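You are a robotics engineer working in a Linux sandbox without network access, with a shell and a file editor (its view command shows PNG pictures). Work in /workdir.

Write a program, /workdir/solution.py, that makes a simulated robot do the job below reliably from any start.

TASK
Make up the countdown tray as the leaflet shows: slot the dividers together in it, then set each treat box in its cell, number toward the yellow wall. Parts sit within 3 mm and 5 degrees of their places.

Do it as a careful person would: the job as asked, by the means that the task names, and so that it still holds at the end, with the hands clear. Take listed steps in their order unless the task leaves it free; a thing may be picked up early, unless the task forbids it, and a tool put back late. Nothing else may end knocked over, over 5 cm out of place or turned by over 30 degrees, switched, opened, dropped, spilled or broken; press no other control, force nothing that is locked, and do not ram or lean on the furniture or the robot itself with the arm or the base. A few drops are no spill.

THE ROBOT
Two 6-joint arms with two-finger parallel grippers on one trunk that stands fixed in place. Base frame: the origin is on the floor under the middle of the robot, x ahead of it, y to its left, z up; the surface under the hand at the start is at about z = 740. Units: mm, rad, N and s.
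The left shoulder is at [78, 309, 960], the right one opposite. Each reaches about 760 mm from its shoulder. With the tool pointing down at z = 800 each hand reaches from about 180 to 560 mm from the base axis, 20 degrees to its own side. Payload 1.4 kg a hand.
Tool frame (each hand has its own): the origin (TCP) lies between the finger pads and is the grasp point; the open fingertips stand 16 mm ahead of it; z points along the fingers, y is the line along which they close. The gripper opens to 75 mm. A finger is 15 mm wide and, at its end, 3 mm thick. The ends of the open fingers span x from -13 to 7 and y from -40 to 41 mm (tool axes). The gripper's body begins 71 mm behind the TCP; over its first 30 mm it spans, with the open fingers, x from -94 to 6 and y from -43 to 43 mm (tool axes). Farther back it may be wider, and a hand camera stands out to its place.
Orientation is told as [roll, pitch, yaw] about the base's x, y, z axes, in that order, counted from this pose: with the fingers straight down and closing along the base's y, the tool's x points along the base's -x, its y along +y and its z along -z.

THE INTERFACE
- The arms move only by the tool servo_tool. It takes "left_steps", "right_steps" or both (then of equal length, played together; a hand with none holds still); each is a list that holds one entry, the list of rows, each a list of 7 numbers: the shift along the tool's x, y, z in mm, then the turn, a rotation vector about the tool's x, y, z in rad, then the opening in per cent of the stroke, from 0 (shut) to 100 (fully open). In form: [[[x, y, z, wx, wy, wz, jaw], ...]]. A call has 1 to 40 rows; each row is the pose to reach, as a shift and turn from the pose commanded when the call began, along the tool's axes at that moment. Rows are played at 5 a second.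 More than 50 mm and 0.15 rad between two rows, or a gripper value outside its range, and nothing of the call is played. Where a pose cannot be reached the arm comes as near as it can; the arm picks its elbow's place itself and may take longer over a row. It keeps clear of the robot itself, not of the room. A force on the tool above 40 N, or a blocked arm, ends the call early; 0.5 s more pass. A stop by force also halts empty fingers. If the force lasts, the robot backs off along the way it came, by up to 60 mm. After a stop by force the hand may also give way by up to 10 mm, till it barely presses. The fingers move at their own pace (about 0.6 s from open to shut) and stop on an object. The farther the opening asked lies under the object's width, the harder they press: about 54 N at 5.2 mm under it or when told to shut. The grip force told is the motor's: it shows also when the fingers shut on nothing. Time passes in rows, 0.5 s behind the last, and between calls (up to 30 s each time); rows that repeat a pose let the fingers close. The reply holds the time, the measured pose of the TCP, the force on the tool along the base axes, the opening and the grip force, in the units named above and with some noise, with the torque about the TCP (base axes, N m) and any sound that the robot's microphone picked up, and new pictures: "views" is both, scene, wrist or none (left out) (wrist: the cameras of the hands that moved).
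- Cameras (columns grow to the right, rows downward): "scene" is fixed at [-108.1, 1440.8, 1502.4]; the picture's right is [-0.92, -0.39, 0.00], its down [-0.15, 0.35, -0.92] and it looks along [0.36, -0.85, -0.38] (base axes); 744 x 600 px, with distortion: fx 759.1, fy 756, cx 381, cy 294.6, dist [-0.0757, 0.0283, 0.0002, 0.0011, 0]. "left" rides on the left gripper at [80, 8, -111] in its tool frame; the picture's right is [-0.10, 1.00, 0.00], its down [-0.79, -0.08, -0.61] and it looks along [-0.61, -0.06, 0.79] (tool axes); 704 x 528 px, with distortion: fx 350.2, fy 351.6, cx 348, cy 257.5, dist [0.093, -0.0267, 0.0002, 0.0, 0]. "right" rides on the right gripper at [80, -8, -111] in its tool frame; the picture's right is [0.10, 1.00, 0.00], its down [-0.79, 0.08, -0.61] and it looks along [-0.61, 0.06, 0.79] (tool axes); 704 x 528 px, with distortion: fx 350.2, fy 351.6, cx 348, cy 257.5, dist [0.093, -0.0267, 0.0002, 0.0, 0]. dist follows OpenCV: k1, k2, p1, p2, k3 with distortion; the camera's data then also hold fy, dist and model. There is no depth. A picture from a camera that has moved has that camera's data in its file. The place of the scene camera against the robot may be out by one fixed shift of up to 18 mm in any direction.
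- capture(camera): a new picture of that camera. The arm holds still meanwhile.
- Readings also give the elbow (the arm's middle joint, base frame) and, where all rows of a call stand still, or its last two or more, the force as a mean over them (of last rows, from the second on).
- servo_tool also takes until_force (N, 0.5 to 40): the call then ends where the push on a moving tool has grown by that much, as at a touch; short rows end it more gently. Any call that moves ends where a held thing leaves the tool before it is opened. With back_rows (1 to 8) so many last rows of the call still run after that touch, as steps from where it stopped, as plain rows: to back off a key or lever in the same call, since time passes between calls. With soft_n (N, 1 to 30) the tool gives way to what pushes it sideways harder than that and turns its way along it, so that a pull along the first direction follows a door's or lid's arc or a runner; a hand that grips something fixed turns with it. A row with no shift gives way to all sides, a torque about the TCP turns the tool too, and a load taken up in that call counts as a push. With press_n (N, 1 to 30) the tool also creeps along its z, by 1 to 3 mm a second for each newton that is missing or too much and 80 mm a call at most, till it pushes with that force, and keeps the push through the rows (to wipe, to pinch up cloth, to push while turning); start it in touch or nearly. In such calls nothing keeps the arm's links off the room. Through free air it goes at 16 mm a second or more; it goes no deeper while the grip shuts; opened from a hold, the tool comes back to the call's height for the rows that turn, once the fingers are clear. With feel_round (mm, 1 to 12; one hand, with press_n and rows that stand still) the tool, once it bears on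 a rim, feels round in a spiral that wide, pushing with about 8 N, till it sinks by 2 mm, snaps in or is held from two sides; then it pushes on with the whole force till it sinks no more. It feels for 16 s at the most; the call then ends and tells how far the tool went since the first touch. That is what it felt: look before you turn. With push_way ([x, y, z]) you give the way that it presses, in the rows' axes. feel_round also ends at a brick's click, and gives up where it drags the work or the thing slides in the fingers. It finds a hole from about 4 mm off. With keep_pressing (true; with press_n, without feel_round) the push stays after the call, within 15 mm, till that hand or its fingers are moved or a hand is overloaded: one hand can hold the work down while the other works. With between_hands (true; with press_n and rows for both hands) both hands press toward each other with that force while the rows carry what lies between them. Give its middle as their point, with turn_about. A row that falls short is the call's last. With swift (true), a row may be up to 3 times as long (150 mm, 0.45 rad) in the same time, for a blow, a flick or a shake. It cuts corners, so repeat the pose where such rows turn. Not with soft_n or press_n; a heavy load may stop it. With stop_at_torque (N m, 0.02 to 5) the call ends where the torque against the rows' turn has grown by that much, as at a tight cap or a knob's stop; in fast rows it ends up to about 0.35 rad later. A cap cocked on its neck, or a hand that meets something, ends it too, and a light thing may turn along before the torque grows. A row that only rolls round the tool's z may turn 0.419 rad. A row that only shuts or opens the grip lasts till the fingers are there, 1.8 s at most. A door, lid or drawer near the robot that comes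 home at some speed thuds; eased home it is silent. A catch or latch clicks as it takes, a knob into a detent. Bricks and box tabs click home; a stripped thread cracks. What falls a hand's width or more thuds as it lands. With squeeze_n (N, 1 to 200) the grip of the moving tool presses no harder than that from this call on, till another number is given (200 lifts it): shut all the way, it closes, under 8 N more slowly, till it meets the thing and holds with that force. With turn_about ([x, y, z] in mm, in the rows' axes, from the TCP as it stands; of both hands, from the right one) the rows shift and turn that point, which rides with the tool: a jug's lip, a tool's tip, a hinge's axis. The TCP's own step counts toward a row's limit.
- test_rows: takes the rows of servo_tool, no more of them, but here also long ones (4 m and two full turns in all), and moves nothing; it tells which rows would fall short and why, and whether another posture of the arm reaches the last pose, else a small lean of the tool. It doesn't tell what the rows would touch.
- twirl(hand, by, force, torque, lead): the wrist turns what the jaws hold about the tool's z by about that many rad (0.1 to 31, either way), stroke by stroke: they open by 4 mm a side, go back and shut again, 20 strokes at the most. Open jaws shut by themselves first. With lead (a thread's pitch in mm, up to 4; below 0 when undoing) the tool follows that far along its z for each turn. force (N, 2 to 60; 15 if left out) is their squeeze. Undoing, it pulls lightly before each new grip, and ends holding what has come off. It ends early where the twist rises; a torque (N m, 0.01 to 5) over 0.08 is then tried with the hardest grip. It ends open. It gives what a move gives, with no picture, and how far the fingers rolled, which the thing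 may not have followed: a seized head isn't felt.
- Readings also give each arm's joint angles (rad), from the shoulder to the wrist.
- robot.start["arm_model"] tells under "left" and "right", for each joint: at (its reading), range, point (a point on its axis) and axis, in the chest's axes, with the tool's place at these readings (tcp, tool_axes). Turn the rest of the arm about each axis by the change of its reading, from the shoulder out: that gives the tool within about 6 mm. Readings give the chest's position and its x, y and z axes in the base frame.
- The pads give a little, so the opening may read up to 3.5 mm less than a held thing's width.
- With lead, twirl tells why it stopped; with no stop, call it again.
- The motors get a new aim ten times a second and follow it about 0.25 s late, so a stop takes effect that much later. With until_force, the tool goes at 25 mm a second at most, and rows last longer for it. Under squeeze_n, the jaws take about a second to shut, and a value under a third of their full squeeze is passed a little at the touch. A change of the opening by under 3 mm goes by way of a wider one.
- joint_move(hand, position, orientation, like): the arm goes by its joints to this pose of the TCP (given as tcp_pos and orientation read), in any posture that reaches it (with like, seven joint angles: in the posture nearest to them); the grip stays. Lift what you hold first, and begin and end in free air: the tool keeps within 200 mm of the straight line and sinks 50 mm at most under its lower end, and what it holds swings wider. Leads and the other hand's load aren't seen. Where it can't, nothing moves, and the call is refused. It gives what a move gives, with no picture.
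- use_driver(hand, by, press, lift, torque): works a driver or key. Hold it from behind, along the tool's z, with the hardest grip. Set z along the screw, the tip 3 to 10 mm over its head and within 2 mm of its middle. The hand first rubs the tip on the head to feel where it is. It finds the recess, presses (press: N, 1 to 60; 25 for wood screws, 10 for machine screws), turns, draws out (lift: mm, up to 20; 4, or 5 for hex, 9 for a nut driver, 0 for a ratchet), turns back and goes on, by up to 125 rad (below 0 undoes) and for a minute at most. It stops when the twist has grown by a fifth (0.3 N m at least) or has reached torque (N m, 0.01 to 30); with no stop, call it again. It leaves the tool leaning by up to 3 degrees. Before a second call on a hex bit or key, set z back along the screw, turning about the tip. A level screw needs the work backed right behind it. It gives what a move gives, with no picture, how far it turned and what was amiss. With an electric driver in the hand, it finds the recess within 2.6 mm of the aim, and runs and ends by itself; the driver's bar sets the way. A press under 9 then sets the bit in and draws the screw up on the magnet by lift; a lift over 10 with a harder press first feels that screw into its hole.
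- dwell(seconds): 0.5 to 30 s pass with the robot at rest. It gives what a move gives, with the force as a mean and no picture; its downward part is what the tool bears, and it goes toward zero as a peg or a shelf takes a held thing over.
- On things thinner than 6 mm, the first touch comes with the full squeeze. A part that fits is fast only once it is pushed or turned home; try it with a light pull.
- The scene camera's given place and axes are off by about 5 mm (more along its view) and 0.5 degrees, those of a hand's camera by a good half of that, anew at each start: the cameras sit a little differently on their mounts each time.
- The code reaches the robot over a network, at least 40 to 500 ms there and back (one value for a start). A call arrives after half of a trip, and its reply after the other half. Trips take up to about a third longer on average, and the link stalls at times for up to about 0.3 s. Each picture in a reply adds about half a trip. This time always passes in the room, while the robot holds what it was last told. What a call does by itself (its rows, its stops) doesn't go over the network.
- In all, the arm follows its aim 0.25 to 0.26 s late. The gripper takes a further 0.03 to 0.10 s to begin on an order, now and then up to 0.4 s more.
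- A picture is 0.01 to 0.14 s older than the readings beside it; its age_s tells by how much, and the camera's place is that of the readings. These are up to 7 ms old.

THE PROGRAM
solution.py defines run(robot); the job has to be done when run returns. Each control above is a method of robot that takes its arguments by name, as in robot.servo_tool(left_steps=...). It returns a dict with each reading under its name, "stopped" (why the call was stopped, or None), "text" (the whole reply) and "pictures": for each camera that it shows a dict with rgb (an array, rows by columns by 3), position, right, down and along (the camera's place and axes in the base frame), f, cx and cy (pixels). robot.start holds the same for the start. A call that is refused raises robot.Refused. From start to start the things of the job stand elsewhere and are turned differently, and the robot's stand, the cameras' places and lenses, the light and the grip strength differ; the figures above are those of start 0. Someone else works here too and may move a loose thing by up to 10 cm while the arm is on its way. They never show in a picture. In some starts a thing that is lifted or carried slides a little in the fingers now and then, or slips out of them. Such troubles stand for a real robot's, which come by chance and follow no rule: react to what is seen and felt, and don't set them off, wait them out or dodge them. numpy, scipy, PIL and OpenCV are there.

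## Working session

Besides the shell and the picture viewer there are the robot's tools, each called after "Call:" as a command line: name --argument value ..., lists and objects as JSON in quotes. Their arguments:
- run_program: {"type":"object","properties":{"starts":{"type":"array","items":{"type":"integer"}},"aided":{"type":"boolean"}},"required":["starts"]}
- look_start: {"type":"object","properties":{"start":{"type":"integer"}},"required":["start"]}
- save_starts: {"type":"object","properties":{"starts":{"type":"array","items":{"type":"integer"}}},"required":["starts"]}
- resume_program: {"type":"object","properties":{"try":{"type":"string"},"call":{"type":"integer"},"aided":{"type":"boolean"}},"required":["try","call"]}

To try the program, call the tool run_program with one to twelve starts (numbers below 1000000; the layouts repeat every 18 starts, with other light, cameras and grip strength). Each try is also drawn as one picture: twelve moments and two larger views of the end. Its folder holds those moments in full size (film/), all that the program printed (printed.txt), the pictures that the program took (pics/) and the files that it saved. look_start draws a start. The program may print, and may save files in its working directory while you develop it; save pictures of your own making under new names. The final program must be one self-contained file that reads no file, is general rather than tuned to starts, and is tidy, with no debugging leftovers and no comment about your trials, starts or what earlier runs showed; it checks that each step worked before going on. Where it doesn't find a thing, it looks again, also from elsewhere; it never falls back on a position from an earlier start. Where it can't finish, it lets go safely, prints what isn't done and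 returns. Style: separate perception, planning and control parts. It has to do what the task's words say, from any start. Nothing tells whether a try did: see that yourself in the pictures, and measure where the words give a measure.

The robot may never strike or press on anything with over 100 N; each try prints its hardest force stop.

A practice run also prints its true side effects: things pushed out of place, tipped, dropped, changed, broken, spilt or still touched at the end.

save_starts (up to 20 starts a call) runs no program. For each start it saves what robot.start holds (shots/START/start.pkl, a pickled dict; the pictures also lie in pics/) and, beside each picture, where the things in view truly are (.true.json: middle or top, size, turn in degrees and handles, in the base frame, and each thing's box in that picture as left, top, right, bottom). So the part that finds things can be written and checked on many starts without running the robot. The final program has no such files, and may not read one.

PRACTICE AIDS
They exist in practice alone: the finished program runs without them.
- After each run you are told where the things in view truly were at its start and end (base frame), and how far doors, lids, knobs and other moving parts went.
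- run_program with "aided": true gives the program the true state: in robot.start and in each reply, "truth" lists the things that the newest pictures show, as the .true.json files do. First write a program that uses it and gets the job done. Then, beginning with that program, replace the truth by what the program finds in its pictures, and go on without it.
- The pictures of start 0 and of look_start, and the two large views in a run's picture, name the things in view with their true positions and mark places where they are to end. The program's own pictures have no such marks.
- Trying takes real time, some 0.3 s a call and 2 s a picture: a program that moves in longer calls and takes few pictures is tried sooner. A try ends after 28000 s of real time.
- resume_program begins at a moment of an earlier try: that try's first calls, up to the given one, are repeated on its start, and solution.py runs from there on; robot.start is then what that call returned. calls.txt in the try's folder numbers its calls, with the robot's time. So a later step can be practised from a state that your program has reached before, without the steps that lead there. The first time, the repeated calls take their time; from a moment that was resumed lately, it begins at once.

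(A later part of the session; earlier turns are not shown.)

```bash
cd /workdir && cat src/p4_things.py
```

```text
# ---- Colours ------------------------------------------------------------------------------

def mat_grey(board):
    """The mat's colour beside the grid lines that a fit of the board has found, if there are enough of them."""
    found = board.matches[np.abs(board.errors) < 0.8]
    lines = found[((found[:, :3] > np.add(MAT[0], 1)) & (found[:, :3] < np.add(MAT[1], (-1, -1, 1)))).all(1)]
    return 1.03 * np.median(board.view.sample(lines[:, 5:7] + 3 * lines[:, 3:5]), axis=0) if len(lines) >= 30 else None


class Palette:
    """How the things' colours look in a picture in which the mat has the colour `grey`."""

    def __init__(self, grey):
        self.grey = grey
        names, shades = [], []
        for name, red, green, darkest, lightest in COLOURS:
            for light in np.exp(np.arange(math.log(darkest), math.log(lightest) + 0.06, 0.12)):
                shade = np.minimum(0.03 * light * np.array([red, green, 100 - red - green]) * grey, 255)
                if name == "white" or shade.min() < 228:
                    names.append(name)
                    shades.append(shade)
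        self.names, self.shades = np.array(names), self.features(np.array(shades))

    def features(self, colours):
        balanced = colours / self.grey + 0.02
        light = balanced.sum(-1, keepdims=True)
        return np.concatenate([100 * balanced / light - 33.3, 8 * np.log(light / 3)], -1).astype(np.float32)

    def _distances(self, colours, shades):
        features = self.features(colours)
        return (features ** 2).sum(-1, keepdims=True) - 2 * features @ shades.T + (shades ** 2).sum(-1)

    def name(self, colours):
        return self.names[self._distances(colours, self.shades).argmin(-1)]

    def distance(self, colours, name):
        return np.sqrt(np.maximum(self._distances(colours, self.shades[self.names == name]).min(-1), 0))

    def fits(self, colours, name):
        """Which colours are that one, or hardly to be told from it."""
        distances = np.sqrt(np.maximum(self._distances(colours, self.shades), 0))
        return distances[..., self.names == name].min(-1) < distances.min(-1) + 1.0


def outline_matches(view, pose, points, ways, reach, colour, weight=0.5):
    """Edges that have this colour on their inner side."""
    across = Profiles(view, pose, points, ways, reach)
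    own = view.palette.fits(across.colours, colour)
    brightness = across.colours @ (0.3, 0.59, 0.11)
    tint = sum(across.slope(across.colours[..., channel] - brightness) ** 2 for channel in (0, 2))
    strength = np.sqrt(across.slope(brightness) ** 2 + 0.3 * tint)
    strength *= np.where(across.at(own, -2) & across.at(own, -3), 0.3, 1.0)
    return across.matches(strength, across.at(own, 2) | across.at(own, 3), 0.025 * view.level, weight)


def crease_matches(view, pose, points, ways, reach, colour, weight=0.5, contrast=0.05):
    """Steps in brightness that have this colour on both sides."""
    across = Profiles(view, pose, points, ways, reach)
    own = view.palette.fits(across.colours, colour)
    return across.matches(np.abs(across.slope(across.light)), across.at(own, 3) & across.at(own, -3), contrast * view.level, weight)


def share_in_colour(view, pose, points, colour):
    """How many of these points of a thing show, and which share of those has the colour."""
    seen = apply(pose, points)
    own = view.palette.fits(view.sample(view.project(seen[view.shows(seen)])), colour)
    return len(own), float(own.mean()) if len(own) else 0.0


def pixels_for(view, pose, covariance, size):
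    """How far off in the picture the edges of a thing of this size may lie."""
    deviations = np.sqrt(np.diag(covariance))
    return 2.5 * view.focal[0] * (deviations[:3].max() + size * deviations[3:].max()) / np.linalg.norm(pose[:3, 3])


# ---- The tray and the dividers -------------------------------------------------------------

def fit_tray(view, tray, covariance, dividers=()):
    """Fit the tray, together with the dividers that sit in it, given as colour and place."""
    def find_edges(pose, reach):
        eye = inverse(pose)[:3, 3]
        points, ways = block_edges(eye, TRAY, 3)
        crisp = (points[:, 0] > TRAY[0][0]) | (points[:, 2] > 0)     # the foot of the yellow wall is blurred
        found = [mat_border_matches(view, pose, points[crisp], ways[crisp], reach)]
        if reach <= 4:
            points, ways = join([block_edges(eye, TRAY, 3, faces_seen=2), far_rims(eye)])
            for colour in ("wood", "yellow"):
                found.append(crease_matches(view, pose, points, ways, reach, colour, 0.3))
            for colour, place in dividers:
                points, ways = block_edges(apply(inverse(place), eye), DIVIDER, 4)
                top = (points[:, 2] == DIVIDER[1][2]) & (np.abs(points[:, 0]) < 75)
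                found.append(outline_matches(view, pose, apply(place, points[top]), ways[top] @ place[:3, :3].T, reach, colour, 0.03))
        return np.vstack(found)

    expected = inverse(view.camera) @ tray
    return Fit(view, expected, covariance, find_edges, reaches_from(max(12, pixels_for(view, expected, covariance, 100))))


def tray_is_gone(view, tray, white_boxes):
    """Whether the bare mat shows where the tray should be. White boxes are left out: in the shade they look like the mat."""
    points = [(x, y, z) for x in np.linspace(-76, 76, 9) for y in np.linspace(-76, 76, 9) for z in (6, 26)]
    seen = apply(inverse(view.camera) @ tray, points)
    for box in white_boxes:
        to_box = inverse(box) @ view.camera
        seen = seen[~ray_hits_block(to_box[:3, 3], apply(to_box, 2 * seen), *np.add(BOX, [[-3], [3]]))]
    colours = view.sample(view.project(seen[view.shows(seen)]))
    return len(colours) >= 20 and (view.palette.name(colours) == "grey").mean() > 0.12


def find_tray(view, around):
    """The best fit of the tray within a hand's width of this pose."""
    steps = np.arange(-90, 91, 30)
    rough = [fit_tray(view, shift(x, y) @ around, spread((15, 15, 0.1), (0.05, 0.05, 10))) for x in steps for y in steps]
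    places = [flat(view.camera @ fit.pose) for fit in sorted(rough, key=lambda fit: -fit.inliers)[:8]]
    return max((fit_tray(view, place, spread((2, 2, 0.1), (0.05, 0.05, 1))) for place in places), key=lambda fit: fit.inliers)


def far_rims(eye):
    """Upper edges of those inner walls of the tray that face the eye."""
    (_, _, _), (half, _, top) = LINER
    lines = [(np.zeros((0, 3)), np.zeros((0, 3)))]
    for quarter in range(4):
        wall = turn(z=quarter * 90 * DEG)
        if apply(inverse(wall), eye)[0] < half - 40:
            lines.append(points_along(apply(wall, (half, -half, top)), apply(wall, (half, half, top)), 3, 3))
    return join(lines)


def divider_edges(eye, faces_seen):
    """Points on a divider's outline or creases, clear of its slots, and closer together on its short edges."""
    points, ways = block_edges(eye, DIVIDER, 2.5, faces_seen, 2.0)
    kept = (np.abs(np.abs(points[:, 0]) - CELL_PITCH / 2) > 4) & (ways[:, 1] == 0)
    ends, end_ways = block_edges(eye, DIVIDER, 0.4, faces_seen, 0.9)
    for end in ends:
        if end[2] == 0:
            end += (0, 0, DIVIDER_BEVEL) if eye[2] > abs(eye[0] - end[0]) else (-math.copysign(DIVIDER_BEVEL, end[0]), 0, 0)
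    return join([(points[kept], ways[kept]), (ends[end_ways[:, 1] != 0], end_ways[end_ways[:, 1] != 0])])


def fit_divider(view, expected, covariance, colour, start=None):
    """Fit a divider; `expected` is its pose in the camera's frame."""
    def find_edges(pose, reach):
        eye = inverse(pose)[:3, 3]
        found = [outline_matches(view, pose, *divider_edges(eye, 1), reach, colour)]
        if reach <= 4:
            found.append(crease_matches(view, pose, *divider_edges(eye, 2), reach, colour, 0.3, 0.03))
        return np.vstack(found)

    return Fit(view, expected, covariance, find_edges, reaches_from(pixels_for(view, expected, covariance, 40)), start)


def divider_shows(view, pose, colour):
    """Whether the upper edge of a divider at this pose in the board frame has this colour in the picture."""
    count, share = share_in_colour(view, inverse(view.camera) @ pose, points_along((-76, 0, 25), (76, 0, 25), 4)[0], colour)
    return count >= 12 and share > 0.75


# ---- The treat boxes ---------------------------------------------------------------------------

BOX_SEEN = ((-23.0, -23.0, 1.7), (23.0, 23.0, 42.2))               # the box without its bevelled foot
LID_HALF, LID_SKIRT = 23.4, 33.0
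LID = np.array([(x, y, BOX_SEEN[1][2]) for x in np.linspace(-20, 20, 17) for y in np.linspace(-20, 20, 17)])
MIDDLE = shift(z=22)
QUARTERS = [turn(z=quarter * 90 * DEG) for quarter in range(4)]


def behind_knob(eye, points, margin):
    """Which points of a box the knob, grown by a margin, hides from the eye."""
    rays = eye - points
    to_top = (KNOB_TOP + margin - points[:, 2]) / np.maximum(rays[:, 2], 1e-3)
    to_axis = (KNOB_X, 0) - points[:, :2]
    nearest = np.clip((to_axis * rays[:, :2]).sum(1) / np.maximum((rays[:, :2] ** 2).sum(1), 1e-3), 0, to_top)
    return np.linalg.norm(to_axis - nearest[:, None] * rays[:, :2], axis=1) < KNOB_RADIUS + margin


def box_edges(eye, faces_seen):
    """Points on a box's outline or creases; its lid is a little wider than its body."""
    points, ways = block_edges(eye, BOX_SEEN, 2.5, faces_seen, 2.5)
    points[points[:, 2] > LID_SKIRT, :2] *= LID_HALF / BOX_SEEN[1][0]
    return points, ways


def box_faces(eye):
    """Points on the plain parts of the faces that the eye sees."""
    lid = [(x, y, BOX[1][2]) for x in (-18, -9, 0) for y in (-19, -14, 14, 19)]
    side = np.array([(BOX[1][0], y, z) for y in (-18, -6, 6, 18) for z in (8, 22, 36)])
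    return np.vstack([lid] + [apply(way, side) for way in QUARTERS if apply(inverse(way), eye)[0] > BOX[1][0] + 0.15 * eye[2]])


def fit_box(view, expected, covariance, colour, start=None, above=0.0):
    """Fit a box, or what lies above some height of it; `expected` is its pose in the camera's frame."""
    def find_edges(pose, reach):
        eye = inverse(pose)[:3, 3]
        found = []
        for faces_seen, matcher in ((1, outline_matches), (2, crease_matches))[:1 if reach > 10 else 2]:
            points, ways = box_edges(eye, faces_seen)
            free = ((points[:, 2] < BOX_SEEN[1][2]) | ~behind_knob(eye, points, 1)) & (points[:, 2] > above)
            found.append(matcher(view, pose, points[free], ways[free], reach, colour))
        return np.vstack(found)

    fit = Fit(view, expected, covariance, find_edges, reaches_from(pixels_for(view, expected, covariance, 30)), start)
    eye = inverse(fit.pose)[:3, 3]
    outline, faces = box_edges(eye, 1)[0], box_faces(eye)
    outline = apply(fit.pose, outline[outline[:, 2] > above])
    fit.shown = float(view.shows(outline, 4).mean())
    fit.support = fit.inliers / max(fit.shown * len(outline), 20)
    fit.colour = share_in_colour(view, fit.pose, faces[faces[:, 2] > above], colour)[1]
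    return fit


def knob_points(eye):
    """Points on the knob's top and on that side of it which faces the eye."""
    angles = math.atan2(eye[1], eye[0] - KNOB_X) + np.array([-0.7, 0, 0.7])
    side = [(KNOB_X + KNOB_RADIUS * math.cos(angle), KNOB_RADIUS * math.sin(angle), BOX[1][2] + z) for angle in angles for z in (3, 7, 11)]
    return np.array(side + [(KNOB_X + x, y, KNOB_TOP) for x in (-3, 3) for y in (-3, 3)])


def find_knob(view, pose):
    """Which quarter turn of a fitted box explains its lid best, by what lead, and how wooden the knob then looks."""
    lid = LID[view.shows(apply(pose, LID))]
    if len(lid) < 0.3 * len(LID):
        return QUARTERS[0], 0.0, 0.0
    features = view.palette.features(view.sample(view.project(apply(pose, lid))))
    plain = np.median(features, axis=0)
    marked = np.clip(np.linalg.norm(features - plain, axis=1) / 3 - 1, 0, 1)
    scores, knobs = [], []
    for way in QUARTERS:
        eye, points = inverse(pose @ way)[:3, 3], apply(inverse(way), lid)
        stray = ~behind_knob(eye, points, 2) & ((points[:, 0] > 1) | (np.abs(points[:, 1]) > 8))
        seen = apply(pose @ way, knob_points(eye))
        colours = view.sample(view.project(seen[view.shows(seen)]))
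        to_lid, to_wood = np.linalg.norm(view.palette.features(colours) - plain, axis=1), view.palette.distance(colours, "wood")
        knobs.append(np.clip(2 * (to_lid - to_wood) / (to_lid + to_wood + 1), -1, 1).mean() if len(colours) >= 5 else 0.0)
        scores.append(knobs[-1] - marked[stray].sum() / 25)
    second, best = np.argsort(scores)[2:]
    return QUARTERS[best], scores[best] - scores[second], knobs[best]


def resting(x, y, yaw):
    """Pose of a box that stands at this place, and its covariance: on the mat's edge it leans."""
    pose = shift(x, y) @ turn(z=yaw)
    feet = apply(pose, LID * BOX[1][0] / LID[:, 0].max())[:, :2]
    on_mat = ((feet > np.array(MAT[0][:2]) + 3) & (feet < np.array(MAT[1][:2]) - 3)).all(1)
    near_mat = ((feet > np.array(MAT[0][:2]) - 8) & (feet < np.array(MAT[1][:2]) + 8)).all(1)
    if on_mat.all() or not near_mat.any():
        return shift(z=0 if on_mat.all() else TABLE) @ pose, spread((4, 4, 0.4), (0.4, 0.4, 6))
    return shift(z=TABLE / 2) @ pose, spread((4, 4, 2), (6, 6, 6))


def refit_box(view, pose, colour):
    """Fit a standing box from about this pose in the board frame, and see which way its knob lies."""
    start = inverse(view.camera) @ pose
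    for _ in range(2):
        expected, covariance = resting(*pose[:2, 3], heading(pose))
        fit = fit_box(view, inverse(view.camera) @ expected, covariance, colour, start)
        start, pose = fit.pose, view.camera @ fit.pose
    way, fit.knob_lead, fit.knob = find_knob(view, fit.pose)
    fit.pose, fit.place = fit.pose @ way, pose @ way
    return fit


def box_fit_is_good(fit):
    return fit.shown > 0.45 and fit.support > 0.65 and fit.colour > 0.6 and fit.knob > 0.2


def box_fit_quality(fit):
    """For choosing among sightings of a box: near, whole and with a plain knob is best."""
    return min(fit.support, 1.0) * fit.shown * min(fit.knob_lead + 0.5, 1.0) / np.linalg.norm(fit.pose[:3, 3])


def ground_point(view, pixel, height):
    """Where a pixel's sight line comes down to this height; None if it does not, within reach."""
    ray = view.camera[:3, :3] @ view.rays(pixel)[0]
    length = (height - view.camera[2, 3]) / min(ray[2], -1e-6)
    return view.camera[:3, 3] + length * ray if 0 < length < 900 else None


def labels(view):
    """The name of each pixel's colour, in half the picture's resolution; empty where the hand is."""
    if view.labels is None:
        view.labels = view.palette.name(cv2.resize(view.rgb, None, fx=0.5, fy=0.5, interpolation=cv2.INTER_AREA))
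        view.labels[view.hidden[::2, ::2] > 0] = ""
    return view.labels


def colour_spots(view, colour):
    """Places on the table, best first, where a box-sized patch of the colour stands out."""
    x, y = np.meshgrid(np.arange(-400, 330, 8.0), np.arange(-900, 900, 8.0))
    points = np.c_[x.ravel(), y.ravel(), np.full(x.size, 20.0)]
    seen = apply(inverse(view.camera), points)
    near = view.shows(seen) & (np.linalg.norm(seen, axis=1) < 800) & (seen[:, 2] > 0.5 * np.linalg.norm(seen, axis=1))
    points, pixels, radii = points[near], view.project(seen[near]) / 2, 13 * view.focal[0] / seen[near, 2:]

    def count(mask, size):
        sums = cv2.integral(mask.astype(np.uint8))
        (left, top), (right, bottom) = (np.clip(pixels + way * size * radii, 0, mask.shape[::-1]).astype(int).T for way in (-1, 1))
        return sums[bottom, right] - sums[top, right] - sums[bottom, left] + sums[top, left]

    (own_inner, own_outer), (inner, outer) = ([count(mask, size) for size in (0.8, 1.8)] for mask in (labels(view) == colour, labels(view) != ""))
    filled = own_inner / np.maximum(inner, 1.2 * radii[:, 0] ** 2)
    scores = np.where(filled > 0.45, filled - (own_outer - own_inner) / np.maximum(outer - inner, 1), 0)
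    spots = []
    while len(spots) < 3 and len(scores) and scores.max() > 0.25:
        spots.append(points[scores.argmax()])
        scores[np.linalg.norm(points - spots[-1], axis=1) < 55] = 0
    return spots


def slide_onto_colour(view, colour, poses):
    """These poses of a box, each shifted at its height to where its outline covers the colour best; the best come first."""
    border, scored = 300, []
    own = np.pad((labels(view) == colour) * 2.0 - (labels(view) != ""), border).astype(np.float32)
    for pose in poses:
        outline = view.project(apply(inverse(view.camera) @ pose, corners(*BOX))) / 2 + border
        low, size = outline.min(0).astype(int), np.minimum(np.ptp(outline, axis=0).astype(int) + 2, border)
        shape = cv2.fillConvexPoly(np.zeros(size[::-1], np.float32), cv2.convexHull(np.round(outline - low).astype(np.int32)), 1)
        slack, middle = size.max() // 3, (pose @ MIDDLE)[:3, 3]
        window = own[max(low[1] - slack, 0):low[1] + size[1] + slack, max(low[0] - slack, 0):low[0] + size[0] + slack]
        if window.shape == tuple(size[::-1] + 2 * slack):
            _, score, _, place = cv2.minMaxLoc(cv2.matchTemplate(window, shape, cv2.TM_CCORR))
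            moved = ground_point(view, view.project(apply(inverse(view.camera), middle)) + 2 * (np.array(place) - slack), middle[2])
            scored += [] if moved is None else [(score, shift(*(moved - middle)) @ pose)]
    return [pose for _, pose in sorted(scored, key=lambda entry: -entry[0])]


def find_box(view, colour):
    """The best fit of a box of this colour that stands upright anywhere in the picture, or None."""
    fits = []
    for spot in colour_spots(view, colour):
        poses = slide_onto_colour(view, colour, [resting(*spot[:2], yaw)[0] for yaw in np.arange(0, 90, 10) * DEG])
        unlike = [pose for pose in poses if abs(wrap(4 * (heading(pose) - heading(poses[0])))) > 100 * DEG]
        fits += [refit_box(view, pose, colour) for pose in poses[:1] + unlike[:1]]
    return max(filter(box_fit_is_good, fits), key=lambda fit: fit.support, default=None)


# ---- A box that has fallen ---------------------------------------------------------------------

ATTITUDES = [turn(z=yaw * DEG) @ turn(y=tilt * DEG) for tilt, period in ((0, 90), (15, 360), (30, 360), (45, 180)) for yaw in range(0, period, 15)]


def turned_over(pose, about_x=0.0, about_y=0.0):
    return pose @ MIDDLE @ turn(x=about_x) @ turn(y=about_y) @ inverse(MIDDLE)


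def stands(pose):
    """Whether a box at this pose stands on the table or the mat."""
    return lean(pose) < 12 * DEG and pose[2, 3] < 2.5


def refit_fallen_box(view, pose, colour, millimetres=4, degrees=5):
    """Fit a box that may lie or lean in any way, from about this pose in the board frame."""
    covariance = adjoint(MIDDLE) @ spread(millimetres, degrees) @ adjoint(MIDDLE).T
    fit = fit_box(view, inverse(view.camera) @ pose, covariance, colour)
    fit.place = view.camera @ fit.pose
    return fit


def fallen_fit_is_good(fit):
    lowest = apply(fit.place, corners(*BOX))[:, 2].min()
    return fit.shown > 0.6 and fit.support > 0.75 and fit.colour > 0.7 and TABLE - 6 < lowest < KNOB_TOP + 10


def find_lid(view, fit, colour):
    """Turn a fit so that it has its lid at the right end. False if the picture does not tell."""
    if inverse(fit.pose @ MIDDLE)[2, 3] < 0:
        fit.pose = turned_over(fit.pose, math.pi)
    way, lead, knob = find_knob(view, fit.pose)
    facing = unit(inverse(fit.pose)[:3, 3] - (0, 0, BOX[1][2]))[2]
    count, share = share_in_colour(view, fit.pose, LID, colour)
    has_knob, plain = knob > 0.3 and lead > 0.3 and share < 0.93, count > 0.8 * len(LID) and share > 0.95
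    fit.lid = (facing, knob, lead, count, share)  # DEV
    fit.pose = turned_over(fit.pose, math.pi) if plain else fit.pose @ way
    fit.place = view.camera @ fit.pose
    return facing > 0.3 and (has_knob or plain)


def find_fallen_box(view, colour):
    """The best fit of a box of this colour in any attitude, or None; `sure` tells whether its lid was made out."""
    fits = []
    for spot in colour_spots(view, colour):
        ray = (view.camera[:3, 3] - spot) / (view.camera[2, 3] - spot[2])
        poses = [shift(*(spot + rise * ray)) @ attitude @ inverse(MIDDLE) for rise in (0, 25, 50) for attitude in ATTITUDES]
        poses = slide_onto_colour(view, colour, poses)
        rough = [refit_fallen_box(view, pose, colour, 8, 8) for pose in poses[:3] + poses[3:30:3]]
        for best in sorted(rough, key=lambda fit: -fit.inliers)[:2]:
            for over in ((0, 0), (90 * DEG, 0), (0, 90 * DEG)):
                fit = refit_fallen_box(view, turned_over(best.place, *over), colour, 8, 5)
                fits.append(refit_fallen_box(view, fit.place, colour))
    fit = max(filter(fallen_fit_is_good, fits), key=lambda fit: fit.inliers, default=None)
    if fit is not None:
        rivals = [other.inliers for other in fits if abs(other.place[:3, 2] @ fit.place[:3, 2]) < 0.7]
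        fit.sure = find_lid(view, fit, colour) and max(rivals, default=0) < 0.95 * fit.inliers
        fit.rival = max(rivals, default=0)  # DEV
    return fit


# ---- Parts in the fingers, and in the tray ---------------------------------------------------------

PADS = shift(z=6)                                    # where the fingers bear on a part, in the tool frame


def fit_held(view, mount, held, part):
    """Fit a part that had the pose `held` in the tool frame; it may have slid or pivoted in the fingers since."""
    fitter, slack, pivots = ((fit_box, spread((1.5, 0.6, 2), (2, 4, 3)), (0, -8, 8, -16, 16, -24, 24)) if part.shape is BOX else
                             (fit_divider, spread((1.5, 0.05, 2.5), (0.08, 3, 0.08)), (0, -3, 3, -7, 7, -12, 12)))
    to_part = adjoint(inverse(held) @ PADS)
    fits = []
    for pivot, slide in itertools.product(pivots, (0, 4)):
        start = inverse(mount) @ PADS @ turn(y=pivot * DEG) @ shift(z=slide) @ inverse(PADS) @ held
        fit = fitter(view, inverse(mount) @ held, to_part @ slack @ to_part.T, part.colour, start)
        fit.held = mount @ fit.pose
        change = pose_step(inverse(PADS) @ fit.held @ inverse(held) @ PADS)
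        fits.append((fit.inliers - 2 * math.sqrt(change @ np.linalg.solve(slack, change)), fit))
    return max(fits, key=lambda scored: scored[0])[1]


def fit_seated_box(view, seat, colour):
    """Fit the lid of a box that should sit at this pose in the board frame; `place` is where it is."""
    expected = inverse(view.camera) @ seat
    fits = [fit_box(view, expected, spread((1.5, 1.5, 5), (3, 3, 3)), colour, expected @ shift(z=height), above=40) for height in (0, 7)]
    fit = max(fits, key=lambda fit: fit.inliers)
    way, _, fit.knob = find_knob(view, fit.pose)
    fit.place = view.camera @ fit.pose @ way
    return fit


def seated_fit_is_good(fit):
    return fit.shown > 0.5 and fit.support > 0.7 and fit.colour > 0.6 and fit.knob > 0.1


def fit_seated_divider(view, seat, colour):
    """Fit a divider that should sit at this pose in the board frame; `place` is where it is."""
    expected = inverse(view.camera) @ seat
    starts = [expected @ shift(z=height) @ turn(y=tilt * DEG) for height, tilt in ((0, 0), (5, 0), (11, 0), (5, 3.5), (5, -3.5))]
    fits = [fit_divider(view, expected, spread((0.3, 0.25, 5), (0.5, 3, 0.15)), colour, start) for start in starts]
    fit = max(fits, key=lambda fit: fit.inliers - 0.5 * np.linalg.norm((fit.pose - expected)[:3, 3]))
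    fit.place = view.camera @ fit.pose
    return fit
```

```bash
cd /workdir && cat src/p5_plan.py src/p6_control.py
```

```text
# ======================================================================================
# Planning: what stands where, which grasp to take, and which way to go
# ======================================================================================

TRAY_WALL = ((LINER[1][0], TRAY[0][1], 0.0), TRAY[1])
TRAY_BOTTOM = (TRAY[0], (TRAY[1][0], TRAY[1][1], TRAY_FLOOR))
KNOB = ((KNOB_X - KNOB_RADIUS, -KNOB_RADIUS, BOX[1][2]), (KNOB_X + KNOB_RADIUS, KNOB_RADIUS, KNOB_TOP))
FURNITURE = [(np.eye(4), MAT), (np.eye(4), ((-900, -1500, -100), (900, 1500, TABLE))),
             (shift(210, 0, TABLE) @ turn(y=35 * DEG), ((0, -330, 0), (60, 250, 330)))]       # mat, table, leaflet
WALLS = [(np.eye(4), ((-900, -1000, -100), (900, -655, 900))), (np.eye(4), ((-900, 610, -100), (900, 1000, 900))),
         (np.eye(4), ((405, -1000, -100), (900, 1000, 900)))]      # and the next desk; all with room for the wrist's motor
ROBOT_BODY = [((-200, -460, 700), (175, 460, 900)), ((-200, -380, 700), (125, 380, 1050))]   # in the base frame
FINGER_REACH = FINGER_SECTIONS[0][0]                 # of the fingertips beyond the TCP
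OPEN = 75.0
OPENINGS = {DIVIDER: (20.0, 10.0), BOX: (32.0, 24.0)}              # of the fingers: to take a part, and to let it go
DIVIDER_TILT = 5 * DEG
YAWS = np.arange(0, 360, 15) * DEG
PITCHES = np.array([-20, -10, 0, 8, 16, 24, 32, 40, 48, 56, 61]) * DEG
STAGING_X, STAGING_YS = -168.0, (0, 60, -60, 130, -130, 220, -220, 320, -320)    # board x, and y in the base frame


class Part:
    """A divider or a box: its place in the tray's frame, and its pose where it was last seen loose."""

    def __init__(self, colour, shape, place):
        self.colour, self.shape, self.place = colour, shape, place
        self.name = colour + (" treat box" if shape is BOX else " divider")
        self.pose, self.seated = None, False
        self.gripped = self.held = None              # its pose in the tool frame: when it was taken, and as last seen
        self.lost_at = None                          # where to begin a search for it


class Scene:
    """What is known of the things on the table."""

    def __init__(self):
        self.tray = np.eye(4)
        self.base = None                             # the robot's base frame
        self.dividers = [Part(colour, DIVIDER, place) for colour, place in DIVIDER_STEPS]
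        self.boxes = [Part(colour, BOX, place) for colour, place in BOX_STEPS.items()]
        self.failures = []                           # tool poses at which a step went wrong

    def blocks(self, skip=None):
        """All obstacles but one part, as poses and bounds."""
        blocks = FURNITURE + WALLS + [(self.base, bounds) for bounds in ROBOT_BODY] + [(self.tray, TRAY_BOTTOM)]
        blocks += [(self.tray @ turn(z=quarter * 90 * DEG), TRAY_WALL) for quarter in range(4)]
        for part in self.dividers + self.boxes:
            pose = self.tray @ part.place if part.seated else part.pose
            if part is not skip and pose is not None:
                blocks += [(pose, bounds) for bounds in ((BOX, KNOB) if part.shape is BOX else (DIVIDER,))]
        return blocks

    def in_tray(self, pose, margin=0.0):
        return np.abs((inverse(self.tray) @ pose)[:2, 3]).max() < TRAY[1][0] + margin

    def sits_right(self, part, pose):
        """Whether a part that is seen at this pose is in its place."""
        error = inverse(self.tray @ part.place) @ pose
        if part.shape is DIVIDER:
            return error[2, 3] + DIVIDER[1][0] * abs(error[2, 0]) < 3.5
        return np.linalg.norm(error[:2, 3]) < 2.8 and error[2, 3] < 3.5 and max(abs(heading(error)), lean(error)) < 4.5 * DEG

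    def spare_place(self, part):
        """Where to put back a part: where it was taken, unless that was in the tray."""
        if not self.in_tray(part.pose):
            return part.pose
        if part.shape is BOX:
            return min(staging_spots(self, part), key=lambda spot: abs(spot[1, 3])) @ turn(z=heading(part.pose)) @ shift(-KNOB_X)
        taken = [other.pose[1, 3] for other in self.dividers if other.pose is not None and not other.seated]
        return shift(y=next(y for y in RACK if all(abs(y - other) > 10 for other in taken)))


def hand_balls(hand, gap):
    """Balls, as rows of centre and radius in the tool frame, that stand for the hand and its camera."""
    balls = [(90, 8 * SIDE[hand], -120, 28), (45, 0, -110, 15), (-44, 0, -166, 80)]
    balls += [(x, y, -75, 14) for x in (-85, -55, -25, 0) for y in (-50, -25, 0, 25, 50)]
    levels, fars, thicknesses = np.array(FINGER_SECTIONS[::-1]).T
    for z in (FINGER_REACH, 8, 3, -3, -10, -18, -28, -40, -54):
        far, thickness = np.interp(z, levels, fars), np.interp(z, levels, thicknesses)
        balls += [(x, way * (gap / 2 + thickness), z, 0) for way in (-1, 1) for x in (far, (far + FINGER_FACE) / 2, FINGER_FACE)]
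    return np.array(balls, float)


def part_balls(shape, held):
    """Points on the edges of a held part, as balls in the tool frame."""
    ends = corners(*shape)
    points = np.vstack([ends] + [points_along(a, b, 10)[0] for a, b in itertools.combinations(ends, 2) if (a != b).sum() == 1])
    return np.c_[apply(held, points), np.zeros(len(points))]


def distances(poses, balls, blocks):
    """The least distance between the balls and each block (columns), for each tool pose (rows)."""
    poses = np.array(poses)
    centres = np.einsum("nij,mj->nmi", poses[:, :3, :3], balls[:, :3]) + poses[:, None, :3, 3]
    columns = []
    for pose, (low, high) in blocks:
        local = apply(inverse(pose), centres)
        outside = np.maximum(np.maximum(low - local, local - high), 0)
        columns.append((np.sqrt((outside ** 2).sum(-1)) - balls[:, 3]).min(1))
    return np.array(columns).T


def clearance(poses, balls, blocks):
    return distances(poses, balls, blocks).min(1)


def clear_of_walls(model, joints):
    """These joint readings, with the arm turned inward as far as the room's walls ask for."""
    joints = joints.copy()
    while joints[0] < 0 and clearance([model.tool(joints)], hand_balls(model.hand, OPEN), WALLS)[0] < 25:
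        joints[0] += 0.05
    return joints


def posture_cost(model, pose):
    joints = model.joints_for(pose, rounds=0)
    margin = joint_margin(joints)
    return 0.12 / margin + 0.15 * joints[5] ** 2 + 0.5 * (joints[4] - math.pi / 2) ** 2 if margin > 0.05 else math.inf


def backed_off(pose):
    """Where the hand waits before it takes a part at this tool pose, and after it has let go."""
    return shift(z=15) @ pose @ shift(z=-40)


def working_costs(scene, part, model, poses, gap, lift):
    """How awkward it is to work on a part at each of these tool poses, and at the same poses moved by `lift`."""
    costs = np.array([posture_cost(model, pose) for pose in poses])
    usable = np.flatnonzero(np.isfinite(costs))
    if len(usable):
        poses, balls, blocks = np.array(poses)[usable], hand_balls(model.hand, gap), scene.blocks(part)
        room = np.minimum(clearance(poses, balls, blocks), clearance(backed_off(poses), balls, blocks))
        costs[usable] += np.where(room > 2, 4 / np.maximum(room, 1) ** 1.3, np.inf)
        costs[usable] += [0.3 * posture_cost(model, lift @ pose) for pose in poses]
        for failure in scene.failures:
            near = np.linalg.norm((poses - failure)[:, :3, 3], axis=1) < 90
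            costs[usable] += near * np.exp(-((poses - failure)[:, :3, :3] ** 2).sum((1, 2)) / 0.15)
    return costs


class Move:
    """One transfer of a part. The grasp is the tool's pose in the part's frame; `goal` is None for its place in the tray."""

    def __init__(self, cost, hand, grasp, goal=None, flip=0.0):
        self.cost, self.hand, self.grasp, self.goal, self.flip = cost, hand, grasp, goal, flip


def divider_grasp(offset, pitch):
    return hand_pose((offset, 0, 11 + 8 * math.sin(abs(pitch))), 0, pitch) @ shift(z=-FINGER_REACH)


def tilted_divider(inward, sideways, height, tilt, swing=0.0):
    """A divider's pose in the frame of its seat, told by its near lower corner and turned about that."""
    return shift(DIVIDER[0][0] + inward, sideways, height) @ turn(z=swing) @ turn(y=-tilt) @ shift(DIVIDER[1][0])


def plan_divider(scene, models, part):
    """The easiest way to take a divider from the rack to its grooves, or None."""
    choices = list(itertools.product((-42, -15, -10, -5, 0, 5), np.arange(-10, 46, 2.5) * DEG))
    grasps = [divider_grasp(*choice) for choice in choices]
    own = np.array([(pitch / (30 * DEG)) ** 2 + ((offset + 3) / 25) ** 2 for offset, pitch in choices])
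    moves = []
    for hand, model in models.items():
        picks = working_costs(scene, part, model, [part.pose @ grasp for grasp in grasps], OPENINGS[DIVIDER][0], shift(z=30))
        for flip in (0.0, math.pi):
            slot = scene.tray @ part.place @ turn(z=flip)
            hover = slot @ tilted_divider(0, 0, RIM + 10, DIVIDER_TILT) @ inverse(slot)
            costs = own + 0.5 * picks + working_costs(scene, part, model, [slot @ grasp for grasp in grasps], OPENINGS[DIVIDER][1], hover)
            moves.append(Move(costs.min(), hand, grasps[costs.argmin()], flip=flip))
    return cheapest(moves)


def knob_grasp(yaw, pitch):
    """The fingertips' lowest corner comes to lie close by the knob's axis, just over the lid."""
    corner = 0.85 * FINGER_FACE * np.clip(pitch / (30 * DEG), -1, 1)
    height = BOX[1][2] + 2.7 + (FINGER_FACE - abs(corner)) * math.sin(abs(pitch))
    return hand_pose((KNOB_X, 0, height), yaw, pitch) @ shift(-corner, 0, -FINGER_REACH)


def plan_box(scene, models, part, detour_cost):
    """The easiest way to take a box to its cell, or to a free spot for a new grasp; None if there is none."""
    grasps = [[knob_grasp(yaw, pitch) for pitch in PITCHES] for yaw in YAWS]

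    def table(pose, gap=OPENINGS[BOX][0], lift=20):
        poses = [pose @ grasp for row in grasps for grasp in row]
        return {hand: working_costs(scene, part, model, poses, gap, shift(z=lift)).reshape(len(YAWS), -1) for hand, model in models.items()}

    def best(costs, hand, goal=None, extra=0.0):
        yaw, pitch = np.unravel_index(costs.argmin(), costs.shape)
        return Move(costs.min() + extra, hand, grasps[yaw][pitch], goal)

    tipping = (PITCHES / (35 * DEG)) ** 2
    picks = {hand: 0.5 * costs + 0.3 * tipping for hand, costs in table(part.pose).items()}
    places = {hand: costs + tipping for hand, costs in table(scene.tray @ part.place, OPENINGS[BOX][1], 65).items()}
    moves = [best(picks[hand] + places[hand], hand) for hand in models]
    if min(move.cost for move in moves) > min(costs.min() for costs in places.values()) + detour_cost:
        for spot in staging_spots(scene, part):
            stays = table(spot @ shift(-KNOB_X))
            for steps, yaw in enumerate(YAWS):
                turned = {hand: 0.4 * np.roll(costs, -steps, axis=0) for hand, costs in stays.items()}
                onward = min((turned[hand] + places[hand]).min() for hand in models) + detour_cost
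                moves += [best(picks[hand] + turned[hand], hand, spot @ turn(z=yaw) @ shift(-KNOB_X), onward) for hand in models]
    return cheapest(moves)


def staging_spots(scene, part):
    """Free places on the table, in front of the mat, for the knob of a box."""
    spots = [shift(STAGING_X, apply(scene.base, (STAGING_X - scene.base[0, 3], y, 0))[1], TABLE) for y in STAGING_YS]
    raised = [block for block in scene.blocks(part) if block[1][1][2] > 0]
    return [spot for spot, room in zip(spots, clearance(spots, np.array([[0, 0, 25, 43.0]]), raised)) if room > 12]


def plan_lookouts(scene, models, point, distance):
    """Hands and tool poses, easiest first and from differing sides, whose cameras see a point beside the fingers."""
    lookouts = []
    for hand, model in models.items():
        sight = apply(model.mount, distance * unit(np.array([0, -0.3, 1.0])))
        for yaw in YAWS[::3]:
            poses = [hand_pose(point, yaw, pitch) @ shift(*-sight) for pitch in PITCHES[1:]]
            costs = np.array([posture_cost(model, pose) for pose in poses]) + (PITCHES[1:] / (30 * DEG)) ** 2
            costs[clearance(poses, hand_balls(hand, OPEN), scene.blocks()) < 30] = math.inf
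            lookouts.append((costs.min(), hand, poses[costs.argmin()]))
    return [(hand, pose) for cost, hand, pose in sorted(lookouts, key=lambda lookout: lookout[0]) if math.isfinite(cost)]


def plan_side_views(scene, model, pose, seat):
    """Tool poses beside and above this one, easiest first, from which the camera sees the face of a divider."""
    poses = [shift(*(way * seat[:3, 1] + (0, 0, up))) @ pose for way in (-75, 75) for up in (30, 55)]
    room = clearance(poses, hand_balls(model.hand, 20), scene.blocks())
    return [poses[index] for index in np.argsort([min(posture_cost(model, pose), 100) for pose in poses] + 200.0 * (room < 12))[:2]]


def cheapest(moves):
    return min((move for move in moves if math.isfinite(move.cost)), key=lambda move: move.cost, default=None)


def sweep(model, start, end, bow):
    """Tool poses from one to another: on a straight line, or with `bow` 1 on an arc about the shoulder."""
    root = model.root[:3, 3] * (1, 1, 0)

    def polar(pose):
        x, y, z = pose[:3, 3] - root
        return np.array([math.hypot(x, y), math.atan2(y, x), z, wrap(math.atan2(-pose[0, 1], pose[1, 1]) - math.atan2(y, x))])

    first, last = polar(start), polar(end)
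    tips = [rotation((0, 0, -ends[1] - ends[3])) @ pose[:3, :3] for ends, pose in ((first, start), (last, end))]
    tipping = rotation_vector(tips[0].T @ tips[1])
    angle = math.hypot(last[1] + last[3] - first[1] - first[3], np.linalg.norm(tipping))
    poses = []
    for share in np.linspace(0, 1, 2 + int(max(np.linalg.norm((end - start)[:3, 3]) / 38, angle / 0.115))):
        radius, azimuth, z, yaw = first + share * (last - first)
        arc = root + (radius * math.cos(azimuth), radius * math.sin(azimuth), z)
        position = bow * arc + (1 - bow) * (start + share * (end - start))[:3, 3]
        poses.append(frame(rotation((0, 0, azimuth + yaw)) @ tips[0] @ rotation(share * tipping), position))
    return poses


def shaft(model, pose, height, balls, blocks):
    """Joint readings on the way from a tool pose straight up to a height, as well as the arm can, and the room there.

    What comes no nearer on the way than it is at its foot does not count.
    """
    rise = max(height - pose[2, 3], 0)
    path = [within_range(model.joints_for(shift(z=z) @ pose, rounds=1)) for z in np.linspace(0, rise, 2 + int(rise / 13))]
    rooms = distances([model.tool(joints) for joints in path], balls, blocks)
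    return path[3:-1:3], rooms[rooms < rooms[0] - 2].min(initial=math.inf)


def plan_route(model, start, goal, balls, blocks):
    """Joint readings for the lowest clear way: straight up, across, and straight down. None if there is no way."""
    routes, lowest = [], min(start[2, 3], goal[2, 3])
    if np.linalg.norm((goal - start)[:2, 3]) > 150:                  # high enough for a box that was moved meanwhile
        lowest = max(lowest, KNOB_TOP + 10 - (balls[:, :3] @ start[2, :3] - balls[:, 3]).min())
    for height, bow in itertools.product(lowest + np.arange(0, 181, 12), (0, 1)):
        poses = sweep(model, *(shift(z=max(0, height - pose[2, 3])) @ pose for pose in (start, goal)), bow)
        path = np.array([within_range(model.joints_for(pose, rounds=1)) for pose in poses])
        (up, room_up), (down, room_down) = (shaft(model, pose, height, balls, blocks) for pose in (start, goal))
        room = min(clearance([model.tool(joints) for joints in path], balls, blocks).min(), room_up, room_down)
        if room > 4 and np.abs(np.diff(path, axis=0)).max() < 0.6:
            routes.append((min(room, 14) - 0.04 * height, [*up, path[0], *path, path[-1], *down[::-1], model.joints_for(goal)]))
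            if room > 14:
                break
    return max(routes, key=lambda route: route[0], default=(0, None))[1]
# ======================================================================================
# Control: moving one arm and looking through its camera
# ======================================================================================

DITHER = (0.016, -0.014, 0.012, -0.010, 0.008, -0.006, 0.004, -0.002)      # a fading shake that undoes the joints' friction
DITHER_SHARES = np.array([0.8, 1.0, -1.0, 1.0, 0.6, 0.6])
GLIDE_DITHER = 0.012


class Setback(Exception):
    """A step did not work out; it may be tried again."""


def read_tool(reply, hand):
    """The tool's pose in the base frame, as the motors tell it."""
    roll, pitch, yaw = reply[hand + "_orientation"]
    return shift(*reply[hand + "_tcp_pos"]) @ turn(z=yaw) @ turn(y=pitch) @ turn(x=roll) @ frame(DOWN)


def read_camera(picture):
    return frame(squared_up(np.array([picture["right"], picture["down"], picture["along"]], float).T), picture["position"])


class Arm:
    """One arm: plays paths, keeps its model up to date and takes pictures."""

    def __init__(self, robot, hand):
        self.robot, self.hand, self.opening = robot, hand, OPEN
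        self.cast = np.full(3, 1 / 3)                # the camera's colour cast
        self.droop = np.zeros(6)                     # how far the joints come to rest short of their command
        self._read(robot.start)
        self.command = self.joints
        self.read_mount = inverse(read_tool(robot.start, hand)) @ read_camera(robot.start["pictures"][hand])
        axes = [[-0.097 * SIDE[hand], -0.787, -0.609], [0.995, -0.077 * SIDE[hand], -0.06 * SIDE[hand]], [0, -0.612, 0.791]]
        self.model = ArmModel(hand, frame(squared_up(axes), (80, 8 * SIDE[hand], -111.5)))
        self.mount_covariance = adjoint(self.model.mount) @ spread((3, 3, 4), 0.3) @ adjoint(self.model.mount).T

    def _read(self, reply):
        self.joints = backward(self.hand, inverse(arm_root(self.hand)) @ read_tool(reply, self.hand))
        self.gap = reply[self.hand + "_finger_gap"]

    def _arrive(self, reply, centred=False):
        before = self.joints
        self._read(reply)
        self.model.moved(before, self.joints, centred)

    @property
    def pose(self):
        """Where the tool truly is."""
        return self.model.tool(self.joints)

    def anchor(self):
        """Command the present pose outright, so that later rows count from a known pose."""
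        self.command = within_range(self.joints)
        pose = arm_root(self.hand) @ forward(self.hand, self.command)
        axes = pose[:3, :3] @ DOWN
        orientation = [math.atan2(axes[2, 1], axes[2, 2]), -math.asin(axes[2, 0]), math.atan2(axes[1, 0], axes[0, 0])]
        try:
            self._arrive(self.robot.joint_move(hand=self.hand, position=pose[:3, 3].tolist(), orientation=orientation,
                                               like=np.insert(self.command, 2, 0.0).tolist()))
        except self.robot.Refused as refusal:
            print("The", self.hand, "arm refused to hold its pose:", refusal)

    def play(self, path, centred=False):
        """Play a path of joint commands, one to a row."""
        path = [within_range(joints) for joints in path]
        while path:
            part, path = path[:40], path[40:]
            back = inverse(forward(self.hand, self.command))
            rows = [[*pose_step(back @ forward(self.hand, joints)).tolist(), 100 * self.opening / OPEN] for joints in part]
            try:
                reply = self.robot.servo_tool(**{self.hand + "_steps": [rows]})
            except self.robot.Refused as refusal:
                raise Setback(f"a move was refused: {refusal}") from None
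            self._arrive(reply, centred)
            self.command = part[-1]
            if reply["stopped"] or "out of reach" in reply["text"] or np.abs(self.joints - self.command).max() > 0.15:
                self.anchor()
                raise Setback(f"the {self.hand} arm stopped short: {reply['stopped'] or 'pose not reached'}")

    def rows_through(self, waypoints, speed):
        """Joint commands that lead through these joint readings at no more than this speed."""
        path = [self.command]
        for joints in waypoints:
            start, way = path[-1], within_range(joints + self.droop) - path[-1]
            fine = [forward(self.hand, start + way * share) for share in np.linspace(0, 1, 5)]
            steps = np.array([pose_step(inverse(a) @ b) for a, b in zip(fine, fine[1:])])
            count = math.ceil(4 * max(np.linalg.norm(steps[:, :3], axis=1).max() / (speed / 5),
                                      np.linalg.norm(steps[:, 3:], axis=1).max() / 0.135, 0.01))
            path += [start + way * (row + 1) / count for row in range(count)]
        return path[1:]

    def follow(self, waypoints, speed=220.0, exact=False):
        """Move through joint readings. An exact move ends with a dither and learns the droop."""
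        path = self.rows_through(waypoints, speed)
        self.play(path + [path[-1] + swing * DITHER_SHARES for swing in DITHER + (0,) if exact], exact)
        if exact:
            self.droop = np.clip(self.droop + 0.2 * (within_range(waypoints[-1]) - self.joints), -0.025, 0.025)

    def go(self, *poses, speed=220.0, exact=False):
        self.follow([self.model.joints_for(pose) for pose in poses], speed, exact)

    def miss(self, pose, points):
        """How far these points of the tool frame lie from where the pose would put them; height counts less."""
        return float(np.linalg.norm((apply(self.pose, points) - apply(pose, points)) * (1, 1, 0.3), axis=1).max())

    def settle(self, pose, points, tolerance):
        """Bring these points of the tool frame close to where the pose puts them."""
        for _ in range(3):
            self.go(pose, speed=80, exact=True)
            dbg("      settle %.2f" % self.miss(pose, points), (self.pose - pose)[:3, 3], self.droop * 1000)  # DEV
            if self.miss(pose, points) < tolerance:
                break

    def glide(self, *poses, speed=12.0):
        """Move slowly through these poses, with a dither all the way: the tool keeps to its line and presses softly."""
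        path = self.rows_through([self.model.joints_for(pose) for pose in poses], speed)
        swings = [GLIDE_DITHER * (-1) ** (len(path) - row) for row in range(len(path))] + [*DITHER[2:], 0]
        self.play([path[min(row, len(path) - 1)] + swing * DITHER_SHARES for row, swing in enumerate(swings)], True)

    def approach(self, pose, speed, tolerance=1.2):
        """Glide to a pose, and make up for what the tool falls short of it."""
        aim = pose
        for _ in range(3):
            self.glide(aim, speed=speed)
            error = (self.pose - pose)[:3, 3]
            dbg("      approach", error)  # DEV
            if np.linalg.norm(error) < tolerance:
                break
            aim = shift(*np.clip(-0.6 * error, -3, 3)) @ aim

    def grip(self, opening):
        self.opening = opening
        self.play([self.command])

    def capture(self):
        """Take a picture and bring the readings up to its moment; take another if the arm was not at rest yet."""
        for _ in range(3):
            picture = self.robot.capture(camera=self.hand)["pictures"][self.hand]
            before = self.pose
            self.joints = backward(self.hand, inverse(arm_root(self.hand)) @ read_camera(picture) @ inverse(self.read_mount))
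            if np.linalg.norm((self.pose - before)[:3, 3]) < 3:
                break
        return View(picture, self.cast)

    def learn_mount(self, view):
        """Find the camera's place on the hand from the open fingers in a picture."""
        fit = fit_fingers(view, self.hand, self.gap, self.model.mount, self.mount_covariance + spread(0.3, 0.02))
        if fit.inliers >= 35:
            self.model.mount, self.mount_covariance = inverse(fit.pose), fit.covariance
        dbg("mount", fit.inliers)  # DEV

    def learn_board(self, view):
        """Look for the board in a picture and place the arm by it. False if it does not show."""
        camera = self.pose @ self.model.mount
        fit = find_board(view, camera)
        if fit is not None:
            self.model.root = inverse(flat(camera @ fit.pose)) @ self.model.root
            self._observe(fit)
        return fit is not None

    def _observe(self, fit):
        covariance = np.linalg.inv(fit.information + np.linalg.inv(spread(100, 30)))
        self.model.observe(self.joints, inverse(fit.pose), adjoint(fit.pose) @ covariance @ adjoint(fit.pose).T)

    def locate(self, view, tray):
        """Find the camera's pose and the colours for a picture taken at the present joints."""
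        view.hidden = hand_mask(view, self.hand, self.gap, self.model.mount, 3)
        camera, covariance = self.model.camera(self.joints)
        fit = fit_board(view, camera, covariance, tray)
        if not board_fit_is_good(fit):
            fit = fit_board(view, camera, 16 * covariance, tray)
        view.on_board = board_fit_is_good(fit)
        if view.on_board:
            self._observe(fit)
        view.camera = self.pose @ self.model.mount
        grey = mat_grey(fit) if view.on_board else None
        self.cast = self.cast if grey is None else 0.6 * self.cast + 0.4 * grey / grey.sum()
        view.palette = Palette(0.97 * view.level * self.cast if grey is None else grey)
        view.fit = fit  # DEV
        return view
```

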